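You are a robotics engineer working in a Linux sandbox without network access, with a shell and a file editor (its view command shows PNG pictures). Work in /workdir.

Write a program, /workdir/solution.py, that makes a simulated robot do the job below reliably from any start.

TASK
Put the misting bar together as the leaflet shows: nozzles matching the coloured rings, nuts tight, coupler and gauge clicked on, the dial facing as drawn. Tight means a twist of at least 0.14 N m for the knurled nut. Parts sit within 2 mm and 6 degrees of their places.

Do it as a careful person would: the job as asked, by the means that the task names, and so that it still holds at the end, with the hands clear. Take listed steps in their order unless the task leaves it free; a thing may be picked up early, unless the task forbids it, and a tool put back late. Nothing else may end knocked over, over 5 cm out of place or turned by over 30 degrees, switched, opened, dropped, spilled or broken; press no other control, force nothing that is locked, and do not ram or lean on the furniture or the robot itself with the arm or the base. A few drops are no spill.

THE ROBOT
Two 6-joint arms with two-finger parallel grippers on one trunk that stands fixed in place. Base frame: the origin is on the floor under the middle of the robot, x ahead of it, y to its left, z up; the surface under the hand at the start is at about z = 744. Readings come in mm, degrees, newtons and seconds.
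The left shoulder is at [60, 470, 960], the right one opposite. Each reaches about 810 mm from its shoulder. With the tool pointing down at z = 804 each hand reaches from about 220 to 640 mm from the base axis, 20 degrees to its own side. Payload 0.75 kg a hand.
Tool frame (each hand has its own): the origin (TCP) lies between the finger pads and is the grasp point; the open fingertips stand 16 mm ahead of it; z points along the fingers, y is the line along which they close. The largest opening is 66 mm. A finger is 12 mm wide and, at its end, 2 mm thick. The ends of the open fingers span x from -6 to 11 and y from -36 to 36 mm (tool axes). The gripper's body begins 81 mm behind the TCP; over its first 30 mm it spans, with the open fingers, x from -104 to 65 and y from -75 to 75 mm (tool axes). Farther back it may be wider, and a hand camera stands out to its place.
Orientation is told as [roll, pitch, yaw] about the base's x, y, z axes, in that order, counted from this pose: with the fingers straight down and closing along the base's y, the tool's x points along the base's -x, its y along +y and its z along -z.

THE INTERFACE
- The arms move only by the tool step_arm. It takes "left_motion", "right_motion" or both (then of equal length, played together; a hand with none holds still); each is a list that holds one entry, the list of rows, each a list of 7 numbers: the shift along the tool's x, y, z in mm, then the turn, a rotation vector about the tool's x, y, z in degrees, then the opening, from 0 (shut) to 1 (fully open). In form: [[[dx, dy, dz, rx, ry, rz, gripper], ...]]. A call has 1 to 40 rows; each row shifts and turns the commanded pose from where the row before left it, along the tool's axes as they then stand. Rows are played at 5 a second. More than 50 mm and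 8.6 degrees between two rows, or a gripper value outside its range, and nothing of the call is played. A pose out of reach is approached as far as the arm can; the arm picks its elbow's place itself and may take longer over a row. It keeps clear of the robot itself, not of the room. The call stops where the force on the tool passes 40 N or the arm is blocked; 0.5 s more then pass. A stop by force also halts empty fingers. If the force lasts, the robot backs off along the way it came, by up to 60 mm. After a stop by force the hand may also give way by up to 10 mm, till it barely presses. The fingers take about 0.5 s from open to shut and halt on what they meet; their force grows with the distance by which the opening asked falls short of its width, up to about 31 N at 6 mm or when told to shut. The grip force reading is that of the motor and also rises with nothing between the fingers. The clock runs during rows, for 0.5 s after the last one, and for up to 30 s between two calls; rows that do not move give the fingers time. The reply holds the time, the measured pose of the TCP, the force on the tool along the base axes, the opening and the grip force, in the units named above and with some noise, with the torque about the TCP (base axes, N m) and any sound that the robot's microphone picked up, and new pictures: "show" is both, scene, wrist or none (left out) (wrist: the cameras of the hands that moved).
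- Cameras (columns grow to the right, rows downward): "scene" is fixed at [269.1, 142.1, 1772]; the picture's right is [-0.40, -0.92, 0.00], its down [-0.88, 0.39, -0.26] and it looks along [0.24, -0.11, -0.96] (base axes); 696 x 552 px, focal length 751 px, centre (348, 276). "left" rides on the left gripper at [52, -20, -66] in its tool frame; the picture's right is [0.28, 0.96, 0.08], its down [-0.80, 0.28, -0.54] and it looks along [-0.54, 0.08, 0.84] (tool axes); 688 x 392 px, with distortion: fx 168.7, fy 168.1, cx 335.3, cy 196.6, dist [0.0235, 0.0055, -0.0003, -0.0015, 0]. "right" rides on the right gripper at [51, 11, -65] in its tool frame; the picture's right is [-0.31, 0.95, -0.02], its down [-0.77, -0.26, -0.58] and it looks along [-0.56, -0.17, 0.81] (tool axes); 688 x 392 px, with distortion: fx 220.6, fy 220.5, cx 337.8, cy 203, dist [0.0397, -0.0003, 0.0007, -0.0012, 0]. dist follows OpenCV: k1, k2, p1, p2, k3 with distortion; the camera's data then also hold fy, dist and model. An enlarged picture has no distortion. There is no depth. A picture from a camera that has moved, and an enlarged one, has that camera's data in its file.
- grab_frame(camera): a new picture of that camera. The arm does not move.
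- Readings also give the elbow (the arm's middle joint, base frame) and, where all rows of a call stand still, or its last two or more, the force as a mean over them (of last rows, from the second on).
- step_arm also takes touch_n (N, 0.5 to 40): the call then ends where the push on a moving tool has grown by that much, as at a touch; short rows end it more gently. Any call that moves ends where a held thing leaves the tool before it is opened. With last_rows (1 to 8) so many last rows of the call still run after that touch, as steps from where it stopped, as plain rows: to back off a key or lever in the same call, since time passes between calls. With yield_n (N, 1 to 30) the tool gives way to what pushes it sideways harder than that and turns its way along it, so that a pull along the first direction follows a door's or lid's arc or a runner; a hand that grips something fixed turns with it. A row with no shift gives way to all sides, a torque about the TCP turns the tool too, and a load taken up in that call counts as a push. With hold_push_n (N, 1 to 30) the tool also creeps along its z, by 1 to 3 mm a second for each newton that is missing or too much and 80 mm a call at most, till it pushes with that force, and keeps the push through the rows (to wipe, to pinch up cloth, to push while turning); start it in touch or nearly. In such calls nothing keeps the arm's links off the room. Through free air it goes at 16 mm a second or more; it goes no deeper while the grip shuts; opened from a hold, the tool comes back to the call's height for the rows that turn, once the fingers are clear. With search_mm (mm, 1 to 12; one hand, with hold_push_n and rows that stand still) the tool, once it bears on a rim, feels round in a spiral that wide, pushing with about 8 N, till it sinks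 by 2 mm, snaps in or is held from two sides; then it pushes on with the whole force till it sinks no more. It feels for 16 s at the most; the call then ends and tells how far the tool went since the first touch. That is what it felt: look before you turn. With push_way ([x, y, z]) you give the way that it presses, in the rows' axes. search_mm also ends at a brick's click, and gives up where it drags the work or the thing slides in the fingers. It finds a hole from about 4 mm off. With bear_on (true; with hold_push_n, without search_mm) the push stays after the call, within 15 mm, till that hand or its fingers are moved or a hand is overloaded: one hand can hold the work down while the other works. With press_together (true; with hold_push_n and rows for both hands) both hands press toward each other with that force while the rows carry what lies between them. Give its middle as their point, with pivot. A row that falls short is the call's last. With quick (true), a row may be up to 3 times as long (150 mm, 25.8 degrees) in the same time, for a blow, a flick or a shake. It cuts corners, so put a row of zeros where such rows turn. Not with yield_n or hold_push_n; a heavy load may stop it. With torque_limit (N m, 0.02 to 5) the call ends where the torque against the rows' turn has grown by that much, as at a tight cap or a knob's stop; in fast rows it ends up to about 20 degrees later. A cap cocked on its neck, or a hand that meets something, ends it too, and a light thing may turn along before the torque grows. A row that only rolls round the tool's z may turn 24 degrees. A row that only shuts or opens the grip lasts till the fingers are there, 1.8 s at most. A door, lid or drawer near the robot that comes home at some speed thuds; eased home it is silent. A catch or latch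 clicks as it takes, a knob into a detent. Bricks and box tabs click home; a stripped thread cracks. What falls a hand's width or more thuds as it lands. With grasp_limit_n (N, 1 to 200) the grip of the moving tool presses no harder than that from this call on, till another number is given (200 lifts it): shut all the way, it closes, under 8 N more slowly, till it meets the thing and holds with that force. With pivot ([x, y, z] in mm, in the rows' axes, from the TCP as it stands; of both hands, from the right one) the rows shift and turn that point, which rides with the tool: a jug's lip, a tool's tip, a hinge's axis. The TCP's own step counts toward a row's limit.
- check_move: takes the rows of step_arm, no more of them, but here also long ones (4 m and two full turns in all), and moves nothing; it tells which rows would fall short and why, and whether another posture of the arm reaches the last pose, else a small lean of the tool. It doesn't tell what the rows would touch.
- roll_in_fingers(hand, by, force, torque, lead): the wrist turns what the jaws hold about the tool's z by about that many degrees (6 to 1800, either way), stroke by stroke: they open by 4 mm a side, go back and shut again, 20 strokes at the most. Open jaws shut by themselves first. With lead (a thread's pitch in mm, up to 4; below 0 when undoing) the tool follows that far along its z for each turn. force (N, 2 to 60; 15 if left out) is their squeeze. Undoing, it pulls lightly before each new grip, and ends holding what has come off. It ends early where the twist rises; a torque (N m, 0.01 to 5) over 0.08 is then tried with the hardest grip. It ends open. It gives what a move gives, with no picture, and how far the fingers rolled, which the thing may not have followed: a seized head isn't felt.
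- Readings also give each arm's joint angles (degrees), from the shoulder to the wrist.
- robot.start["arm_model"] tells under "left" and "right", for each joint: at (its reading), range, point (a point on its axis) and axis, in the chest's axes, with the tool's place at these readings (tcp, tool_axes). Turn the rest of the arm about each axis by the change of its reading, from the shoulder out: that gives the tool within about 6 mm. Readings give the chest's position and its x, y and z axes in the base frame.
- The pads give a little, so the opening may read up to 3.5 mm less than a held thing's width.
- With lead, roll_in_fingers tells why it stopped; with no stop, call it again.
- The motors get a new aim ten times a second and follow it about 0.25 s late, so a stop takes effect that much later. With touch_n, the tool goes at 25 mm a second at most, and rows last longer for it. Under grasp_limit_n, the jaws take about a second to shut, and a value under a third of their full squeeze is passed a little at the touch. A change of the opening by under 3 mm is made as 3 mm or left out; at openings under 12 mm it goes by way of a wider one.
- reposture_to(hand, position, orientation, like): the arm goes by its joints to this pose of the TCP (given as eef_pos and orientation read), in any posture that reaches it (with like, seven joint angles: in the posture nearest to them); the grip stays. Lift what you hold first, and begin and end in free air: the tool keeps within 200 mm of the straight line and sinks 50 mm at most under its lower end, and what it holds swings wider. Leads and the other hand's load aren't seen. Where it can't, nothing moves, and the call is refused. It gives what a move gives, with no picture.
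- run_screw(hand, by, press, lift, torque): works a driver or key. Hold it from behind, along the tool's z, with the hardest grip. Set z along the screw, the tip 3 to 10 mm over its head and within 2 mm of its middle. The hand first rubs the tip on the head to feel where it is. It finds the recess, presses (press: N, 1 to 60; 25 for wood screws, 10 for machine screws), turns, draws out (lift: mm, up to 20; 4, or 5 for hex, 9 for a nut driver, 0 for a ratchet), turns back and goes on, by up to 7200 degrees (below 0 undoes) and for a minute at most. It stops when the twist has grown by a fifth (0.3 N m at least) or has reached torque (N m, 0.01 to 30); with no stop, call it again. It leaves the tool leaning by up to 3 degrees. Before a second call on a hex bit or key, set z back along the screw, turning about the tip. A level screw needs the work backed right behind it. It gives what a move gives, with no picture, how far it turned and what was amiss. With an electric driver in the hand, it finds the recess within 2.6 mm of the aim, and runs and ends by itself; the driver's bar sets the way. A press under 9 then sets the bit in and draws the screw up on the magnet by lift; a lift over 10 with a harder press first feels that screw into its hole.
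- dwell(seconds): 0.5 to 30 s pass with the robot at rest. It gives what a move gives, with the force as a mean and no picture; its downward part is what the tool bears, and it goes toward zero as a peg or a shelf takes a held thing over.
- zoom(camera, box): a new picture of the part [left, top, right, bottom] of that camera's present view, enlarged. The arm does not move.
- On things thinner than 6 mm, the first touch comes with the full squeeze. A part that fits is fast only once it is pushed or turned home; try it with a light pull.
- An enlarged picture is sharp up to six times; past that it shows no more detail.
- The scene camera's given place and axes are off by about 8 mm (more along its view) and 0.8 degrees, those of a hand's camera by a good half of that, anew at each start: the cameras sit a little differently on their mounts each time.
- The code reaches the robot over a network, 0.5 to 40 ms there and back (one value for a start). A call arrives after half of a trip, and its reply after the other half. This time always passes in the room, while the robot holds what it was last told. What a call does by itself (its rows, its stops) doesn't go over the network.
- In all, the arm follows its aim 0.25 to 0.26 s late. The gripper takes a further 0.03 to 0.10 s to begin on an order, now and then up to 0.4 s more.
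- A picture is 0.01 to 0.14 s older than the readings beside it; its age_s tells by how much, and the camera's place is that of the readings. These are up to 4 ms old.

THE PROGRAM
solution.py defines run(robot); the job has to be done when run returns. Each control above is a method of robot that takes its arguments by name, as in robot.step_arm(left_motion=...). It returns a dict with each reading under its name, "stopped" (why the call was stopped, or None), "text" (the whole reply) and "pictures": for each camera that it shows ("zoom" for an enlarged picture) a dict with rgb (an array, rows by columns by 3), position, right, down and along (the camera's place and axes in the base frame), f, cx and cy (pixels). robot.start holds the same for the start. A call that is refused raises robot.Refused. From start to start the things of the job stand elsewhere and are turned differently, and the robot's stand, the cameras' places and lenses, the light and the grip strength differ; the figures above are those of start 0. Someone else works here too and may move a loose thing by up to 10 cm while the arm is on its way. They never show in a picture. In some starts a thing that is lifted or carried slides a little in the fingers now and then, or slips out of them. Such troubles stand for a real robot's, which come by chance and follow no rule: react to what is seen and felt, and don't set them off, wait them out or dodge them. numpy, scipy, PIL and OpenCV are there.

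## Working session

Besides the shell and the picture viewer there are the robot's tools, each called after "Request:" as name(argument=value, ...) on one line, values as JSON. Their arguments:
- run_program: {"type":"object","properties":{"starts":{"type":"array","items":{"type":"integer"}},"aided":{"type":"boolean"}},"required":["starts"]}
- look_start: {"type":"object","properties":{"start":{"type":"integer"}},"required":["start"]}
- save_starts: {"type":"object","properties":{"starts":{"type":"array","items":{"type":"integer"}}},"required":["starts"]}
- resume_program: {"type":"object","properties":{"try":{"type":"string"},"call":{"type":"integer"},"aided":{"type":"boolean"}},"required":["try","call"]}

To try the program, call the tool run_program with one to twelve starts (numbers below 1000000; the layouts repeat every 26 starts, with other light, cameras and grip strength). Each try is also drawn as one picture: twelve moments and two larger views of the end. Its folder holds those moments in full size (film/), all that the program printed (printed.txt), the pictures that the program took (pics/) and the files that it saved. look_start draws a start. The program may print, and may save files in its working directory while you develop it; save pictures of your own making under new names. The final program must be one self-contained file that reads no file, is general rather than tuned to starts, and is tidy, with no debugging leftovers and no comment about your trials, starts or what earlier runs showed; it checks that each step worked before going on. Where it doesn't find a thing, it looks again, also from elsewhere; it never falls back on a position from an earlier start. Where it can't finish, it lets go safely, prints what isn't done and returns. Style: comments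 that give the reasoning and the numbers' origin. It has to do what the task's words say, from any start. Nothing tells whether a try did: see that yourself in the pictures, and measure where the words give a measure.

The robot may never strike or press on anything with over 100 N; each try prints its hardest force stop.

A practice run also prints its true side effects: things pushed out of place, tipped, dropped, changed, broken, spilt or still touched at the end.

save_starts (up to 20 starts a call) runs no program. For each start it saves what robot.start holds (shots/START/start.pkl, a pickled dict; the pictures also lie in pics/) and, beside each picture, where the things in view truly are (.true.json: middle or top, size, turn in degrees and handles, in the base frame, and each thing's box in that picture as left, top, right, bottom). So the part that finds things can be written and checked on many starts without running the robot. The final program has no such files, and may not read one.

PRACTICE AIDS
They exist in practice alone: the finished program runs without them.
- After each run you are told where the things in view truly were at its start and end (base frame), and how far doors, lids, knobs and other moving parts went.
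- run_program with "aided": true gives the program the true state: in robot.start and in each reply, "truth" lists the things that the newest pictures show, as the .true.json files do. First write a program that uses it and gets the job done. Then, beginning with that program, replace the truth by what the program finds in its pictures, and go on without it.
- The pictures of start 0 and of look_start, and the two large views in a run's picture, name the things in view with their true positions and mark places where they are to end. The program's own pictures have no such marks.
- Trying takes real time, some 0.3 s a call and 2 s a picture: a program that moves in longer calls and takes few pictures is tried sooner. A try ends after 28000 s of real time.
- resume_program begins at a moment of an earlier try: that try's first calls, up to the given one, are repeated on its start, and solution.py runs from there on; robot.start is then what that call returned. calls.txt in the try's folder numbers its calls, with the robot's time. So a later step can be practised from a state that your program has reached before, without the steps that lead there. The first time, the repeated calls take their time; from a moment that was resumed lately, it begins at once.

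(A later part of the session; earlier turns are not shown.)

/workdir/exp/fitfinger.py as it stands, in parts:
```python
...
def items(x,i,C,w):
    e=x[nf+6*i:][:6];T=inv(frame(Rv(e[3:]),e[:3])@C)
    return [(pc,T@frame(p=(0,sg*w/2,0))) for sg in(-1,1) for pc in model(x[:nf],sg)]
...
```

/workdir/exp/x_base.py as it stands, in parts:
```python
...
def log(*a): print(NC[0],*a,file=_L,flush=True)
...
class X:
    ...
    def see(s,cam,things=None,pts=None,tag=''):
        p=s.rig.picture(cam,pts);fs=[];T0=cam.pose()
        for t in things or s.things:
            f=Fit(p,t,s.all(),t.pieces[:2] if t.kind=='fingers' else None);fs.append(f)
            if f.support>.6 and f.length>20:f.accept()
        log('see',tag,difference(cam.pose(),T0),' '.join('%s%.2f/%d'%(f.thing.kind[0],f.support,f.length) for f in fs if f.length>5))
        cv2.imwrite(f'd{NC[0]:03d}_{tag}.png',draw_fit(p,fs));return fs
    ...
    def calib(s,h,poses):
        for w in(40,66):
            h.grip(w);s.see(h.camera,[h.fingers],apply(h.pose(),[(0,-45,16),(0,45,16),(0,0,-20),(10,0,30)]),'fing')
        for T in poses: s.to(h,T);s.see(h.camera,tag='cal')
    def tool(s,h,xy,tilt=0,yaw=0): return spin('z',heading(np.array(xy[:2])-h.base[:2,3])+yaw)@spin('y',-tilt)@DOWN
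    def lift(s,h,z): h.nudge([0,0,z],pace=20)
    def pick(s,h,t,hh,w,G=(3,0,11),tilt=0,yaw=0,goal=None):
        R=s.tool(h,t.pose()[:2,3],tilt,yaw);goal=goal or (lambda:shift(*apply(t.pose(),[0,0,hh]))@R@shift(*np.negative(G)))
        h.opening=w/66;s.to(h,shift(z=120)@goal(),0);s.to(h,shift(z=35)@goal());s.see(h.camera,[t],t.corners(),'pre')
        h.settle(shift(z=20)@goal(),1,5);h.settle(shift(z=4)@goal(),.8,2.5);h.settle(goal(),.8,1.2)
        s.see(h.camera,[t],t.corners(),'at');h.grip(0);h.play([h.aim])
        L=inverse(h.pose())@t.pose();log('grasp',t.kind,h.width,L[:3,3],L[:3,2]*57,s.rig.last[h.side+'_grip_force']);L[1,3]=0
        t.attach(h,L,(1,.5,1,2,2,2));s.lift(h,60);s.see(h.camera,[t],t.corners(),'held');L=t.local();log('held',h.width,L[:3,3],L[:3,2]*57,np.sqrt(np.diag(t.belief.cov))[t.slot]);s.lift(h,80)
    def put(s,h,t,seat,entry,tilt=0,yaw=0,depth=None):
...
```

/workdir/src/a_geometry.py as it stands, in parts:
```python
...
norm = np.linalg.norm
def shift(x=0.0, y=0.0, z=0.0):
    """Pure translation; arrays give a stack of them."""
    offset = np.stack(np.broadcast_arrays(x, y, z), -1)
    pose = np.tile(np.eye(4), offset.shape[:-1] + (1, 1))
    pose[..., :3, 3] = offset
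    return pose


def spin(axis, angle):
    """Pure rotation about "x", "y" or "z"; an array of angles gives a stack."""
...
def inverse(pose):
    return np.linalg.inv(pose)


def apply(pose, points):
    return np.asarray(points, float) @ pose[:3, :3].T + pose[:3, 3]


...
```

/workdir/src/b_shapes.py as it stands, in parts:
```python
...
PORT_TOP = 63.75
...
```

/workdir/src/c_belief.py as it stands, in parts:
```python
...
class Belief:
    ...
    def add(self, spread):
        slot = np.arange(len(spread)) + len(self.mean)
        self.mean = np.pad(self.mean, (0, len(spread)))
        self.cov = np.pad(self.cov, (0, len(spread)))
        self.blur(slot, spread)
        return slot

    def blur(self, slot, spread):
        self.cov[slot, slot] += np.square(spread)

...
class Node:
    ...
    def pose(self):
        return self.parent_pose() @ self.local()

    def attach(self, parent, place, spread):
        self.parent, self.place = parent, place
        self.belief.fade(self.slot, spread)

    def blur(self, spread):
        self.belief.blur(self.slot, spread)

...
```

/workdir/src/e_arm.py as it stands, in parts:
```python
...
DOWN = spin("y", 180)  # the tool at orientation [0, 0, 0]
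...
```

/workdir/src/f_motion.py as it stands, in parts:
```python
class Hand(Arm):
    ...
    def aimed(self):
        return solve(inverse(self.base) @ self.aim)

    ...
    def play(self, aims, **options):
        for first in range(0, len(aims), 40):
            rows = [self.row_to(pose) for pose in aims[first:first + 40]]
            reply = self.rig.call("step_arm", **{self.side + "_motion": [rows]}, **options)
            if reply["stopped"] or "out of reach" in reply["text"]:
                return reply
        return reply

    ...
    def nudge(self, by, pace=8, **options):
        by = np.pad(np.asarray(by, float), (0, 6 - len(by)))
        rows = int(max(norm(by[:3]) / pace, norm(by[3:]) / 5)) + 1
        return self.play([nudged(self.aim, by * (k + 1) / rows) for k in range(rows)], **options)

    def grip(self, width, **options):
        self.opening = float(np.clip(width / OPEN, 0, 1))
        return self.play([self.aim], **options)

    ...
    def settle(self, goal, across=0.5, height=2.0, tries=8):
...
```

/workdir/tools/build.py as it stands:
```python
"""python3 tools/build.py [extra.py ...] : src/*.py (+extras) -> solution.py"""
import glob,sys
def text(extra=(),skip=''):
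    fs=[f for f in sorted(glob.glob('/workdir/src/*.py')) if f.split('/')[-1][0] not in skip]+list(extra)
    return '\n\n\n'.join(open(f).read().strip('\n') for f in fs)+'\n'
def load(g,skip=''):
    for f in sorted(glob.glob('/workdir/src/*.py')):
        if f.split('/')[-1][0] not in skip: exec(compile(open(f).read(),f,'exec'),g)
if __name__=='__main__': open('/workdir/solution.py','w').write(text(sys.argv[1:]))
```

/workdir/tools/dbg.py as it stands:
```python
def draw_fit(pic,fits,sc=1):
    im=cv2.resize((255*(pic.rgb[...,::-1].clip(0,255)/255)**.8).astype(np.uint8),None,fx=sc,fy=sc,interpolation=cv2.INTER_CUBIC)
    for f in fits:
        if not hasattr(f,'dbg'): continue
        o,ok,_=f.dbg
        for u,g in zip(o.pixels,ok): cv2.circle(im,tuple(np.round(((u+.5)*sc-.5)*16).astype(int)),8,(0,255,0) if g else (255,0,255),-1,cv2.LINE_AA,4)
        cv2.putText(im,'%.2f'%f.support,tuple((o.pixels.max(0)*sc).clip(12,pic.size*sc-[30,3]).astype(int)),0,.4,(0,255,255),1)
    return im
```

View /workdir/v/a.png

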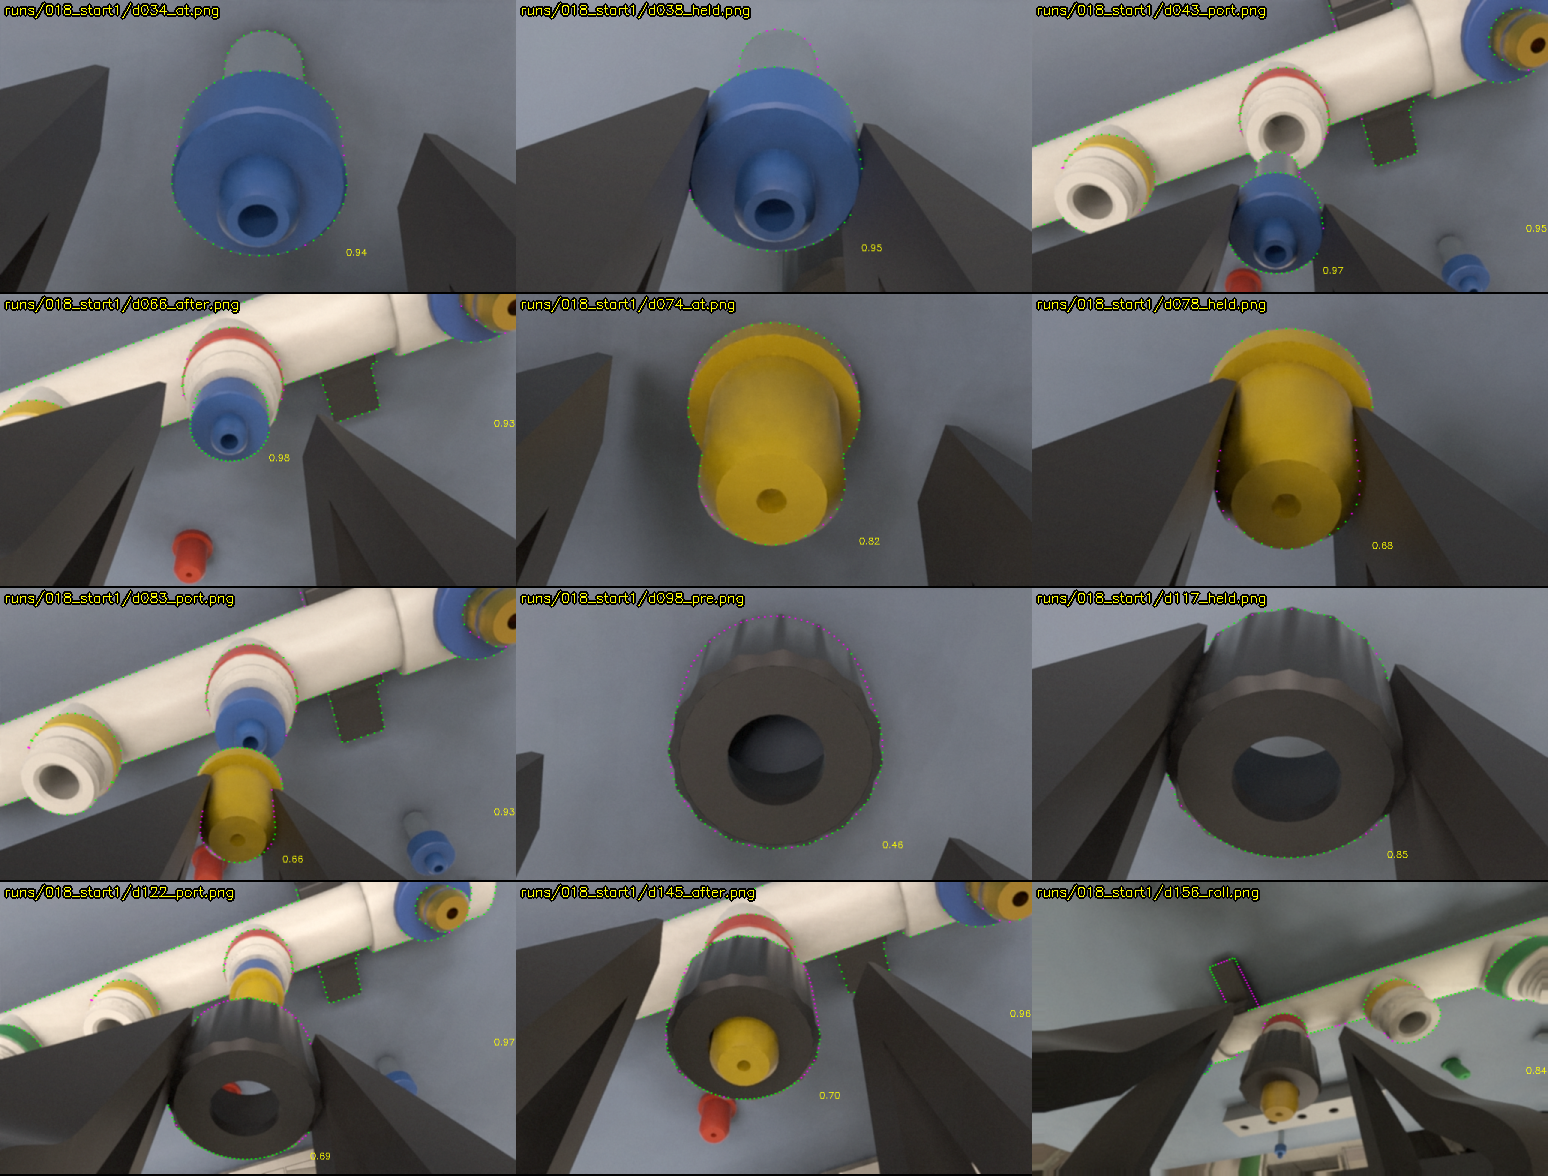

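```bash
cd /workdir && cat >> exp/x_base.py <<'E'
def save(x,name):
    r=x.rig.robot;x.rig.robot=None;import sys,types
    m=sys.modules.setdefault(X.__module__,types.ModuleType(X.__module__));m.__dict__.update({k:v for k,v in globals().items() if isinstance(v,type)})
    pickle.dump((x,NC[0]),open(name+'.pkl','wb'));x.rig.robot=r;log('SAVED',name)
def restore(robot,path):
    import sys,types
    m=sys.modules.setdefault(X.__module__,types.ModuleType(X.__module__));m.__dict__.update({k:v for k,v in globals().items() if isinstance(v,type)})
    x,NC[0]=pickle.load(open(path,'rb'));x.rig.robot=robot;return x
def tru(x,P,r=30):
    return ' '.join('%s %s y%d t%d z%d;'%(t['name'][-6:],t['centre'][:2],t['yaw'],t['tilt'],t['foot_top_z'][0]) for t in x.rig.last.get('truth',[]) if norm(np.array(t['centre'][:2])-P[:2])<r or 'bar' in t['name'])
E
cat > exp/x1.py <<'E'
def run(robot):
    x=X(robot,[('bar',521,30,747,-91),('strainer',516,334,0,0),('yellow nozzle',297,113,0,0),('nut',574,346,0,0),('strainer',319,237,0,0),('strainer',621,193,0,0),('red nozzle',607,95,0,0),('nut',337,17,0,0),('green nozzle',397,3,0,0)])
    h=x.rig.hands[0];bar=x.bar
    x.calib(h,[shift(380,150,950)@DOWN,shift(450,250,900)@spin('z',-40)@spin('y',15)@DOWN,shift(430,80,900)@spin('z',-70)@spin('y',-20)@DOWN])
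    for t,hh,w,z,entry,G in((x.things[1],28,34,PORT_TOP-22,22,(3,0,11)),(x.things[2],10,34,PORT_TOP+8.9,6,(3,0,11)),(x.things[3],8,50,PORT_TOP,28,(0,0,11))):
        x.pick(h,t,hh,w,G);goal=x.put(h,t,(-120,0,z),entry,depth=-1,yaw=160*(t.kind=='nut'));P=apply(bar.pose(),(-120,0,70))
        if t.kind=='nut':break
        h.grip(h.width+12);x.lift(h,100);t.attach(bar,shift(-120,0,z),(.7,.7,.3,1.5,1.5,0))
    save(x,'nut')
    def rep(tag): log(tag,'roll %.0f'%h.joints[5],(inverse(bar.pose())@h.pose())[:3,3],h.width,h.force,'Tz %.2f lag %.2f'%(h.torque[2],h.aimed()[5]-h.joints[5]))
    z0=(inverse(bar.pose())@h.pose())[2,3]
    for i in range(4):
        for k in range(11):
            r=h.play([h.aim@spin('z',10*j) for j in(1,2,3)],torque_limit=.25);rep('turn')
            if r['stopped']:break
        x.see(x.rig.scene,[bar],np.add(P,[[30,30,30],[-30,-30,-30]]),'roll');log(tru(x,P))
        if r['stopped']: save(x,'tight');break
        h.grip(48);h.nudge([0,0,12]);h.play([h.aim@spin('z',-22*j) for j in range(1,16)]);bar.blur((2,2,0,0,0,1));x.see(h.camera,[bar],tag='re')
        h.settle(shift(*apply(bar.pose(),(-120,0,z0-2*i-2)))@x.tool(h,P,0,160),.5,1.5);h.grip(0);rep('grip')
    for k in range(4):
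        h.play([h.aim]*3);rep('after')
E
python3 tools/build.py tools/dbg.py exp/x_base.py exp/x1.py
```

```text
(no output)
```

Request:
run_program(starts=[1], aided=true)

```text
start 1: the program ran to its end; ended at 208 s after 211 calls; force stops 0; side effects: mb nut0 is still touched; picture: runs/019_start1/film.png
truly, at the start (base frame, mm): misting bar middle [521.0, 30.0, 779.0], turned -91.0 degrees; strainer middle [319.0, 237.0, 765.0], turned 176.0 degrees; red nozzle middle [607.0, 95.0, 756.0], turned 19.0 degrees; strainer middle [409.0, -73.0, 765.0], turned 21.0 degrees; yellow nozzle middle [297.0, 113.0, 756.0], turned -135.0 degrees; strainer middle [621.0, 193.0, 765.0], turned -19.0 degrees; green nozzle middle [412.0, -332.0, 756.0], turned 21.0 degrees; strainer middle [589.0, -112.0, 765.0], turned 92.0 degrees; green nozzle middle [397.0, 3.0, 756.0], turned 47.0 degrees; strainer middle [516.0, 334.0, 765.0], turned 86.0 degrees; yellow nozzle middle [374.0, -148.0, 756.0], turned 151.0 degrees; knurled nut middle [574.0, 346.0, 757.0], turned 176.0 degrees; knurled nut middle [608.0, -149.0, 757.0], turned 157.0 degrees; knurled nut middle [330.0, -141.0, 757.0], turned 108.0 degrees; knurled nut middle [629.0, -193.0, 757.0], turned 33.0 degrees; knurled nut middle [337.0, 17.0, 757.0], turned -113.0 degrees
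truly, at the end (base frame, mm): misting bar middle [532.0, 27.0, 779.0], turned -96.0 degrees; strainer middle [319.0, 237.0, 765.0], turned 176.0 degrees; red nozzle middle [607.0, 95.0, 756.0], turned 19.0 degrees; strainer middle [409.0, -73.0, 765.0], turned 21.0 degrees; yellow nozzle middle [258.0, 153.0, 756.0], turned -131.0 degrees; strainer middle [621.0, 193.0, 765.0], turned -19.0 degrees; green nozzle middle [412.0, -332.0, 756.0], turned 21.0 degrees; strainer middle [589.0, -112.0, 765.0], turned 92.0 degrees; green nozzle middle [397.0, 3.0, 756.0], turned 47.0 degrees; strainer middle [546.0, 147.0, 807.0], turned 53.0 degrees; yellow nozzle middle [374.0, -148.0, 756.0], turned 151.0 degrees; knurled nut middle [545.0, 147.0, 816.0], turned -46.0 degrees; knurled nut middle [608.0, -149.0, 757.0], turned 157.0 degrees; knurled nut middle [330.0, -141.0, 757.0], turned 108.0 degrees; knurled nut middle [629.0, -193.0, 757.0], turned 33.0 degrees; knurled nut middle [337.0, 17.0, 757.0], turned -113.0 degrees
```

```bash
cd /workdir && sed -n '/grasp nut/,$p' $(ls -d runs/* | tail -1)/log.txt | cut -c1-260
```

```text
99 grasp nut 30.2 [-0.7  1.1 18.1] [  0.3  -0.4 -57. ] 33.4
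101 see held [-0. -0. -0.  0. -0. -0.] n0.81/77
101 held 30.2 [-1.1  0.  18.3] [ -0.1  -0.3 -57. ] [0.3 0.1 0.3 0.8 1.4 1.6]
105 see port [-0.1 -0.4 -0.1  0.2  0.   0. ] b0.92/530
106 see port [ 0.  -0.2 -0.1  0.   0.  -0. ] b0.84/337 n0.66/76
114 NOT settled [-0.1 -0.   2.6 -0.  -0.5  0.1]
115 down 30 [-1.   0.7 27.4  0.1  0.7 -0.1] [ 4.7 -3.5  0.9] [1.3 1.9 2.8]
116 down 27 [-0.8  0.6 28.3  0.1  0.7 -0.1] [-7.8  5.6 -1. ] [2.1 1.3 1.4]
117 down 24 [-0.1  0.4 27.7  0.   0.5 -0.1] [-6.8  4.6  0.1] [ 2.3  0.9 -3.7]
118 down 21 [ 1.2 -0.8 22.  -0.2  0.3 -0.1] [-2.8  1.5  1. ] [ 1.   1.6 -4.8]
119 down 18 [ 1.4 -0.9 17.9 -0.2  0.2 -0.1] [ 2.7 -1.   3. ] [-0.4  2.4 -4.8]
120 down 15 [-0.3  0.3 12.6 -0.1  0.4 -0. ] [ 2.9 -1.7  2.5] [-0.1  2.1 -2.4]
121 down 12 [-0.4  0.4 12.3 -0.1  0.4 -0. ] [-4.8  3.1  0.5] [ 0.4  1.7 -2.8]
122 down 9 [-0.5  0.3 10.4 -0.   0.5 -0. ] [-5.   3.1  0.9] [ 0.9  1.4 -4.3]
123 down 6 [ 0.7 -0.4  7.6 -0.2  0.2 -0. ] [-3.2  2.3  1.8] [ 0.2  1.8 -6. ]
124 down 3 [ 0.6 -0.2  3.7 -0.3  0.1 -0.1] [ 2.2 -1.5  2.6] [-0.5  2.  -6.7]
125 down 0 [ 0.4 -0.1 -0.3 -0.3  0.1 -0.1] [1.3 0.3 2.7] [-0.9  2.1 -6.4]
125 SAVED nut
126 turn roll -134 [-118.7    0.2   81.6] 30.0 [-9.   6.5  2.9] Tz 0.02 lag 0.41
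127 turn roll -104 [-118.9    0.    81.2] 30.0 [-2.1  1.9 10.7] Tz 0.06 lag 0.44
128 turn roll -74 [-119.5   -0.8   81. ] 30.0 [-7.8  5.   7.4] Tz 0.08 lag 0.32
129 turn roll -44 [-120.2   -0.3   81. ] 30.0 [-4.3  3.7  9.3] Tz 0.04 lag 0.68
130 turn roll -14 [-121.2   -0.1   80.8] 30.0 [-7.9  6.3  9.2] Tz 0.03 lag 0.27
131 turn roll 16 [-121.9    0.3   80.9] 30.0 [-9.6  7.5  1.2] Tz 0.06 lag 0.59
132 turn roll 46 [-122.1    1.4   80.7] 30.0 [1.2 0.7 2.5] Tz 0.03 lag 0.50
133 turn roll 76 [-122.     1.9   80.5] 30.0 [1.4 0.2 2.3] Tz 0.04 lag 0.28
134 turn roll 106 [-121.5    2.3   80.5] 30.0 [-0.6  1.   2.6] Tz 0.02 lag 0.63
135 turn roll 136 [-120.6    2.9   80. ] 30.0 [ 7.2 -6.   9.2] Tz 0.03 lag 0.37
136 turn roll 166 [-119.9    1.3   79.8] 30.0 [ 2.1 -0.4  3.7] Tz 0.04 lag 0.36
137 see roll [0. 0. 0. 0. 0. 0.] b0.55/725
137 ng bar [522.0, 31.0] y-91 t0 z747; rainer [523.0, 151.0] y58 t0 z789; ed nut [524.0, 151.0] y-11 t0 z809;
141 see re [-0.3 -0.2 -0.1  0.1 -0.1 -0. ] b0.90/492
149 NOT settled [0.5 0.1 2.9 0.  0.  0.2]
150 grip roll -163 [-120.1   -0.5   76.5] 30.0 [-1.6  0.3  2. ] Tz 0.00 lag -0.10
151 turn roll -134 [-120.1   -0.3   76.3] 30.0 [ 2.4 -2.2  5.5] Tz 0.03 lag 0.26
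152 turn roll -103 [-120.2   -0.4   76.3] 30.0 [ 4.  -1.8  1.6] Tz 0.08 lag 0.16
153 turn roll -74 [-120.2   -0.6   76.3] 30.0 [ 2.9 -3.   1.6] Tz 0.04 lag 0.37
154 turn roll -43 [-120.4   -0.8   76.1] 30.0 [-3.9  2.7  0.6] Tz 0.02 lag 0.02
155 turn roll -14 [-120.5   -1.3   75.7] 30.0 [-5.9  3.4  0.4] Tz 0.05 lag 0.40
156 turn roll 16 [-120.5   -1.3   75.5] 30.0 [-6.2  4.1  0.6] Tz 0.04 lag 0.46
157 turn roll 46 [-120.4   -1.    75.3] 30.0 [-0.6 -0.2 -1.3] Tz 0.05 lag 0.59
158 turn roll 76 [-120.5   -1.1   75.2] 30.0 [-4.8  3.3  0.7] Tz 0.07 lag 0.62
159 turn roll 106 [-120.6   -1.1   75.1] 30.0 [-7.2  4.7 -0.6] Tz 0.02 lag 0.44
160 turn roll 136 [-120.7   -1.    75. ] 30.0 [-0.3 -0.6  0.3] Tz 0.06 lag 0.59
161 turn roll 166 [-120.8   -1.3   74.8] 30.0 [-5.9  4.2 -0.5] Tz 0.07 lag 0.51
162 see roll [0. 0. 0. 0. 0. 0.] b0.53/720
162 ng bar [522.0, 31.0] y-91 t0 z747; rainer [522.0, 152.0] y58 t0 z789; ed nut [523.0, 151.0] y20 t0 z807;
166 see re [ 0.  -0.2 -0.1  0.1 -0.   0. ] b0.87/482
174 NOT settled [ 0.3 -0.1 -0.3 -0.1  0.  -0.5]
175 grip roll -164 [-120.2   -0.1   78. ] 30.0 [ 9.6 -7.4  0. ] Tz 0.06 lag 0.08
176 turn roll -134 [-120.6    0.2   77.9] 30.0 [ 8.9 -7.1  0.1] Tz 0.01 lag 0.34
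177 turn roll -104 [-120.9   -0.1   77.7] 30.0 [ 7.3 -5.2  0.1] Tz 0.02 lag 0.47
178 turn roll -74 [-121.1   -0.4   77.7] 30.0 [ 0.6 -0.8 -0.6] Tz 0.06 lag 0.71
179 turn roll -44 [-121.4   -0.3   77.4] 30.0 [ 9.5 -6.5 -0.5] Tz 0.07 lag 0.41
180 turn roll -14 [-121.6   -0.7   77.3] 30.0 [ 4.1 -3.3  0. ] Tz 0.00 lag 0.39
181 turn roll 16 [-122.1    0.3   78. ] 30.0 [ 8.  -4.4  0.2] Tz 0.07 lag 0.29
182 turn roll 46 [-122.3    0.3   77.6] 30.0 [ 0.  -0.3 -0.1] Tz 0.02 lag 0.39
183 turn roll 76 [-122.3    0.2   77. ] 30.0 [ 8.  -6.6  0.1] Tz 0.04 lag 0.53
184 turn roll 106 [-122.5   -0.2   76.9] 30.0 [ 6.4 -3.8 -0.3] Tz 0.03 lag 0.32
185 turn roll 136 [-122.8   -0.1   76.9] 30.0 [-0.6  0.4  0.2] Tz 0.08 lag 0.60
186 turn roll 166 [-123.1    0.2   76.3] 30.0 [ 9.7 -5.   0.1] Tz 0.06 lag 0.65
187 see roll [0. 0. 0. 0. 0. 0.] b0.55/727
187 ng bar [522.0, 35.0] y-91 t0 z747; rainer [523.0, 155.0] y58 t0 z789; ed nut [523.0, 155.0] y50 t0 z805;
191 see re [-0.1 -0.3 -0.1  0.  -0.1  0. ] b0.89/500
199 NOT settled [-0.1 -0.  -0.  -0.1 -0.2 -0.2]
200 grip roll -163 [-120.     0.6   75.1] 30.0 [-6.9  2.7  1.7] Tz 0.02 lag 0.02
201 turn roll -133 [-120.1    0.7   74.8] 30.0 [-1.2  0.5  5. ] Tz 0.05 lag 0.35
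202 turn roll -103 [-120.     0.6   74.8] 30.0 [-0.7  0.1  0.4] Tz 0.08 lag 0.32
203 turn roll -74 [-119.9    0.4   74.7] 30.0 [-0.5 -1.1  3.7] Tz 0.25 lag 1.50
204 turn roll -44 [-121.6    0.    74.8] 29.7 [ 0.6 -0.8  1.6] Tz 0.29 lag 1.36
205 turn roll -13 [-124.4    2.    74.3] 25.2 [-3.9  4.3  1.1] Tz 0.18 lag 0.31
206   TEXT step_arm stopped in row 3 (left hand): the held thing left the tool; the commanded pose is now the measured one stopped in row 3 (left hand): the held thing left the tool; the commanded pose is now the measured one
206 turn roll 3 [-128.5    3.3   74.3] 0.0 [ 1.  -0.5  1.6] Tz -0.03 lag 14.17
207 see roll [0. 0. 0. 0. 0. 0.] b0.40/577
207 ng bar [532.0, 27.0] y-96 t0 z747; rainer [546.0, 147.0] y53 t0 z789; ed nut [545.0, 147.0] y-46 t0 z805;
207 SAVED tight
208 after roll 3 [-128.5    3.3   74.3] 0.0 [0.5 0.9 0.7] Tz 0.00 lag 14.27
209 after roll 3 [-128.5    3.3   74.3] 0.0 [ 0.7 -0.9  1.3] Tz -0.01 lag 14.27
210 after roll 3 [-128.5    3.3   74.3] 0.0 [-0.8 -0.3  0.7] Tz -0.05 lag 14.27
211 after roll 3 [-128.5    3.3   74.3] 0.0 [ 0.2 -0.3  1.5] Tz -0.06 lag 14.27
```

```bash
cd /workdir && wc -l src/*.py exp/*.py tools/*.py && cat src/a_geometry.py src/b_shapes.py src/c_belief.py
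```

```text
   85 src/a_geometry.py
   92 src/b_shapes.py
   76 src/c_belief.py
  261 src/d_vision.py
  113 src/e_arm.py
   92 src/f_motion.py
   47 exp/campose.py
   13 exp/chk.py
   37 exp/dims.py
   94 exp/eng.py
   17 exp/fitdims.py
   73 exp/fitdims2.py
   43 exp/fitfinger.py
   15 exp/grid.py
   30 exp/kinfit.py
   79 exp/lib0.py
    7 exp/ramps.py
    5 exp/ramps2.py
   35 exp/t_fit.py
   21 exp/x1.py
   62 exp/x_base.py
   11 exp/x_joint.py
    9 tools/build.py
    8 tools/dbg.py
   18 tools/mont.py
   15 tools/plot.py
 1358 total
import functools
import itertools

import cv2
import numpy as np
from scipy.spatial import ConvexHull
from scipy.spatial.transform import Rotation

# ----------------------------------------------------------------------------------------------
# Geometry. Lengths are in mm, angles in degrees, poses are 4x4 matrices (or stacks of them).
# ----------------------------------------------------------------------------------------------

RAD = np.pi / 180
UP = np.array([0.0, 0.0, 1.0])
norm = np.linalg.norm


def shift(x=0.0, y=0.0, z=0.0):
    """Pure translation; arrays give a stack of them."""
    offset = np.stack(np.broadcast_arrays(x, y, z), -1)
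    pose = np.tile(np.eye(4), offset.shape[:-1] + (1, 1))
    pose[..., :3, 3] = offset
    return pose


def spin(axis, angle):
    """Pure rotation about "x", "y" or "z"; an array of angles gives a stack."""
    angle = np.asarray(angle, float) * RAD
    i, j = {"x": (1, 2), "y": (2, 0), "z": (0, 1)}[axis]
    pose = np.tile(np.eye(4), angle.shape + (1, 1))
    pose[..., i, i] = pose[..., j, j] = np.cos(angle)
    pose[..., j, i] = np.sin(angle)
    pose[..., i, j] = -np.sin(angle)
    return pose


def frame(axes, origin):
    pose = np.eye(4)
    pose[:3, :3], pose[:3, 3] = axes, origin
    return pose


def inverse(pose):
    return np.linalg.inv(pose)


def apply(pose, points):
    return np.asarray(points, float) @ pose[:3, :3].T + pose[:3, 3]


def turn(vector):
    """Rotation matrix of a rotation vector."""
    return cv2.Rodrigues(np.asarray(vector, float) * RAD)[0]


def turn_vector(axes):
    return Rotation.from_matrix(axes).as_rotvec(degrees=True)


def nudged(pose, by):
    """The pose shifted by by[:3] and turned by by[3:] about its own origin (outer axes)."""
    return frame(turn(by[3:]) @ pose[:3, :3], pose[:3, 3] + by[:3])


def difference(goal, pose):
    """The nudge that takes pose to goal."""
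    return np.r_[goal[:3, 3] - pose[:3, 3], turn_vector(goal[:3, :3] @ pose[:3, :3].T)]


def heading(vector):
    return np.arctan2(vector[..., 1], vector[..., 0]) / RAD


def wrap(angle):
    return (angle + 180) % 360 - 180


def angle_between(a, b):
    return np.arctan2(norm(np.cross(a, b)), np.dot(a, b)) / RAD


def aligning(a, b):
    """Smallest rotation vector that takes direction a to direction b."""
    axis = np.cross(a, b)
    return axis / max(norm(axis), 1e-9) * angle_between(a, b)
# ----------------------------------------------------------------------------------------------
# Shapes. Every thing is a few convex, one-coloured pieces. The sizes were measured on enlarged
# pictures. A part's frame has its origin in the middle of its lower end and z along its axis;
# the bar's lies on the table under its middle, with x from the blue end to the red one.
# ----------------------------------------------------------------------------------------------


class Piece:
    def __init__(self, colour, corners):
        self.colour = colour
        self.corners = np.asarray(corners, float)
        self.planes = np.unique(ConvexHull(self.corners).equations.round(4), axis=0)


def lathe(colour, profile, place=np.eye(4), sides=40):
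    """Round piece with the given (radius, height) profile."""
    around = np.arange(sides) * 2 * np.pi / sides
    even = 2 / (1 + np.cos(np.pi / sides))  # the polygon then straddles the true circle
    rings = [np.c_[even * r * np.cos(around), even * r * np.sin(around), np.full(sides, z)]
             for r, z in profile]
    return Piece(colour, apply(place, np.concatenate(rings)))


RING_COLOURS = ("red", "yellow", "green", "green", "yellow")  # leaflet, from the blue end
PORT_X = (-120, -60, 0, 60, 120)
PORT_TOP = 63.75
STUB_X = {"coupler": -188, "gauge": 188}
STUB_TOP = 61.9
COLLAR_TOP = 45.8
TUBE_HEIGHT = 25.8
DIAL_HEIGHT = 49.4


def bar_shape():
    along = shift(z=TUBE_HEIGHT) @ spin("y", 90)
    # The tube is cut into lengths so that those behind a camera can be left out.
    cuts = np.linspace(-170, 170, 9)
    pieces = [lathe("white", [(13.5, a), (13.5, b)], along) for a, b in zip(cuts, cuts[1:])]
    for end in (-1, 1):
        cap = [(15.5, 165.8), (16.5, 166.8), (16.5, 210.5), (15, 212)]
        pieces.append(lathe("white", [(r, end * x) for r, x in cap], along))
        for section in ([(44.75, 0), (44.75, 5.5), (17.8, 11.4)], [(17.8, 0.1), (17.8, 25.5)]):
            pieces.append(Piece("black", [(end * 152 + dx, side * y, z) for y, z in section
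                                          for dx in (-8.7, 8.7) for side in (-1, 1)]))
    for x, colour in zip(PORT_X, RING_COLOURS):
        pieces += [lathe("white", [(12.8, TUBE_HEIGHT), (12.8, 51.85), (11.05, 53.9)], shift(x)),
                   lathe(colour, [(13.33, 42.2), (13.33, 51)], shift(x)),
                   lathe("white", [(11.05, 53.9), (11.05, 62.75), (10.3, PORT_TOP)], shift(x))]
    for kind, colour, r in (("coupler", "blue", 6.7), ("gauge", "red", 4.96)):
        place = shift(STUB_X[kind])
        pieces += [lathe(colour, [(13.4, TUBE_HEIGHT), (13.4, 45.1), (12.7, COLLAR_TOP)], place),
                   lathe("brass", [(r, COLLAR_TOP), (r, 58.7), (r - 1.75, STUB_TOP)], place)]
    return pieces


@functools.lru_cache(maxsize=8)
def fingers_shape(width):
    """Both fingers in the tool frame: the two tip wedges, then the rear struts and knuckles."""
    def section(xs, ys, z):
        return [(x, y, z) for x in xs for y in ys]

    tip = section((-1.7, 8.3), (-0.12, 1.65), 16.2)
    middle = section((-18.2, 17.4), (4.47, 22.3), -30)
    root = section((-30.7, 10), (8, 38), -65)
    knuckle = [(14.6 + 12 * np.cos(a), y - slope * 12 * np.sin(a), -48.7 + 12 * np.sin(a))
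               for a in np.arange(16) * np.pi / 8 for y, slope in ((7.1, 0.07), (27.5, 0.27))]
    return [Piece("black", np.add(corners, (0, width / 2, 0)) * (1, side, 1))
            for corners in (tip + middle, middle + root, knuckle) for side in (-1, 1)]


def socket(colour):
    return lathe(colour, [(12.1, 0), (12.8, 0.7), (12.8, 21.3), (10.6, 23.35)])


SHAPES = {
    "bar": bar_shape(),
    "strainer": [lathe("blue", [(8.92, 22), (8.92, 30.4), (8.42, 30.9)]),
                 lathe("blue", [(3.96, 30.9), (3.96, 35.45), (2.9, 36.9)]),
                 lathe("mesh", [(4.1, 0), (5.1, 1.5), (5.1, 22)])],
    "nut": [lathe("black", [(15.8, 0), (16.2, 1), (16.2, 19.65), (14.6, 21.35)])],
    "coupler": [socket("blue"),
                lathe("brass", [(7.8, 23.35), (7.8, 27.3)]),
                lathe("brass", [(5.65, 27.3), (5.65, 41.2), (4.7, 46.2)])],
    # The dial is the head's face toward -y.
    "gauge": [socket("red"),
              lathe("brass", [(5.3, 23.35), (5.3, 34.4)]),
              lathe("black", [(18.4, -9.9), (19.4, -8.9), (19.4, 7.8), (17.9, 9.3)],
                    shift(z=DIAL_HEIGHT) @ spin("x", -90))],
    **{colour + " nozzle": [lathe(colour, [(8.96, 0), (8.96, 2.9)]),
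                            lathe(colour, [(6.75, 2.9), (6.75, 16.1), (5, 18.9)])]
       for colour in sorted(set(RING_COLOURS))},
}
# ----------------------------------------------------------------------------------------------
# Belief. The arms read several degrees wrong and the cameras sit some millimetres off, so one
# Kalman filter holds these errors together with the places of all things. A picture that shows
# two things then fixes one against the other, however poorly the camera itself is known.
# ----------------------------------------------------------------------------------------------


class Belief:
    """Mean and covariance of all uncertain quantities."""

    def __init__(self):
        self.mean = np.zeros(0)
        self.cov = np.zeros((0, 0))

    def add(self, spread):
        slot = np.arange(len(spread)) + len(self.mean)
        self.mean = np.pad(self.mean, (0, len(spread)))
        self.cov = np.pad(self.cov, (0, len(spread)))
        self.blur(slot, spread)
        return slot

    def blur(self, slot, spread):
        self.cov[slot, slot] += np.square(spread)

    def fade(self, slot, spread, keep=0.0):
        """Forget all but the share keep of what is known about these quantities."""
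        self.mean[slot] *= keep
        self.cov[slot] *= keep
        self.cov[:, slot] *= keep
        self.blur(slot, np.multiply(spread, np.sqrt(1 - keep ** 2)))


class Node:
    """A frame that rides on a parent frame, with six uncertain offsets from its nominal place."""

    def __init__(self, belief, parent, place, spread):
        self.belief, self.parent, self.place = belief, parent, place
        self.slot = belief.add(spread)

    def parent_pose(self):
        return self.parent.pose() if self.parent else np.eye(4)

    def local(self):
        return nudged(self.place, self.belief.mean[self.slot])

    def pose(self):
        return self.parent_pose() @ self.local()

    def attach(self, parent, place, spread):
        self.parent, self.place = parent, place
        self.belief.fade(self.slot, spread)

    def blur(self, spread):
        self.belief.blur(self.slot, spread)

    def jacobian(self):
        """How the frame moves with each quantity: speed at the base origin, then turn rate."""
        rates = self.parent.jacobian() if self.parent else np.zeros((6, len(self.belief.mean)))
        outer = self.parent_pose()
        axes, origin = outer[:3, :3], apply(outer, self.local()[:3, 3])
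        rates[:3, self.slot[:3]] += axes
        rates[:, self.slot[3:]] += np.r_[np.cross(origin, axes.T).T, axes] * RAD
        return rates


class Thing(Node):
    def __init__(self, kind, parent, place, spread):
        super().__init__(parent.belief, parent, place, spread)
        self.kind = kind

    @property
    def pieces(self):
        return fingers_shape(self.parent.width) if self.kind == "fingers" else SHAPES[self.kind]

    def corners(self):
        return apply(self.pose(), np.concatenate([piece.corners for piece in self.pieces]))
```

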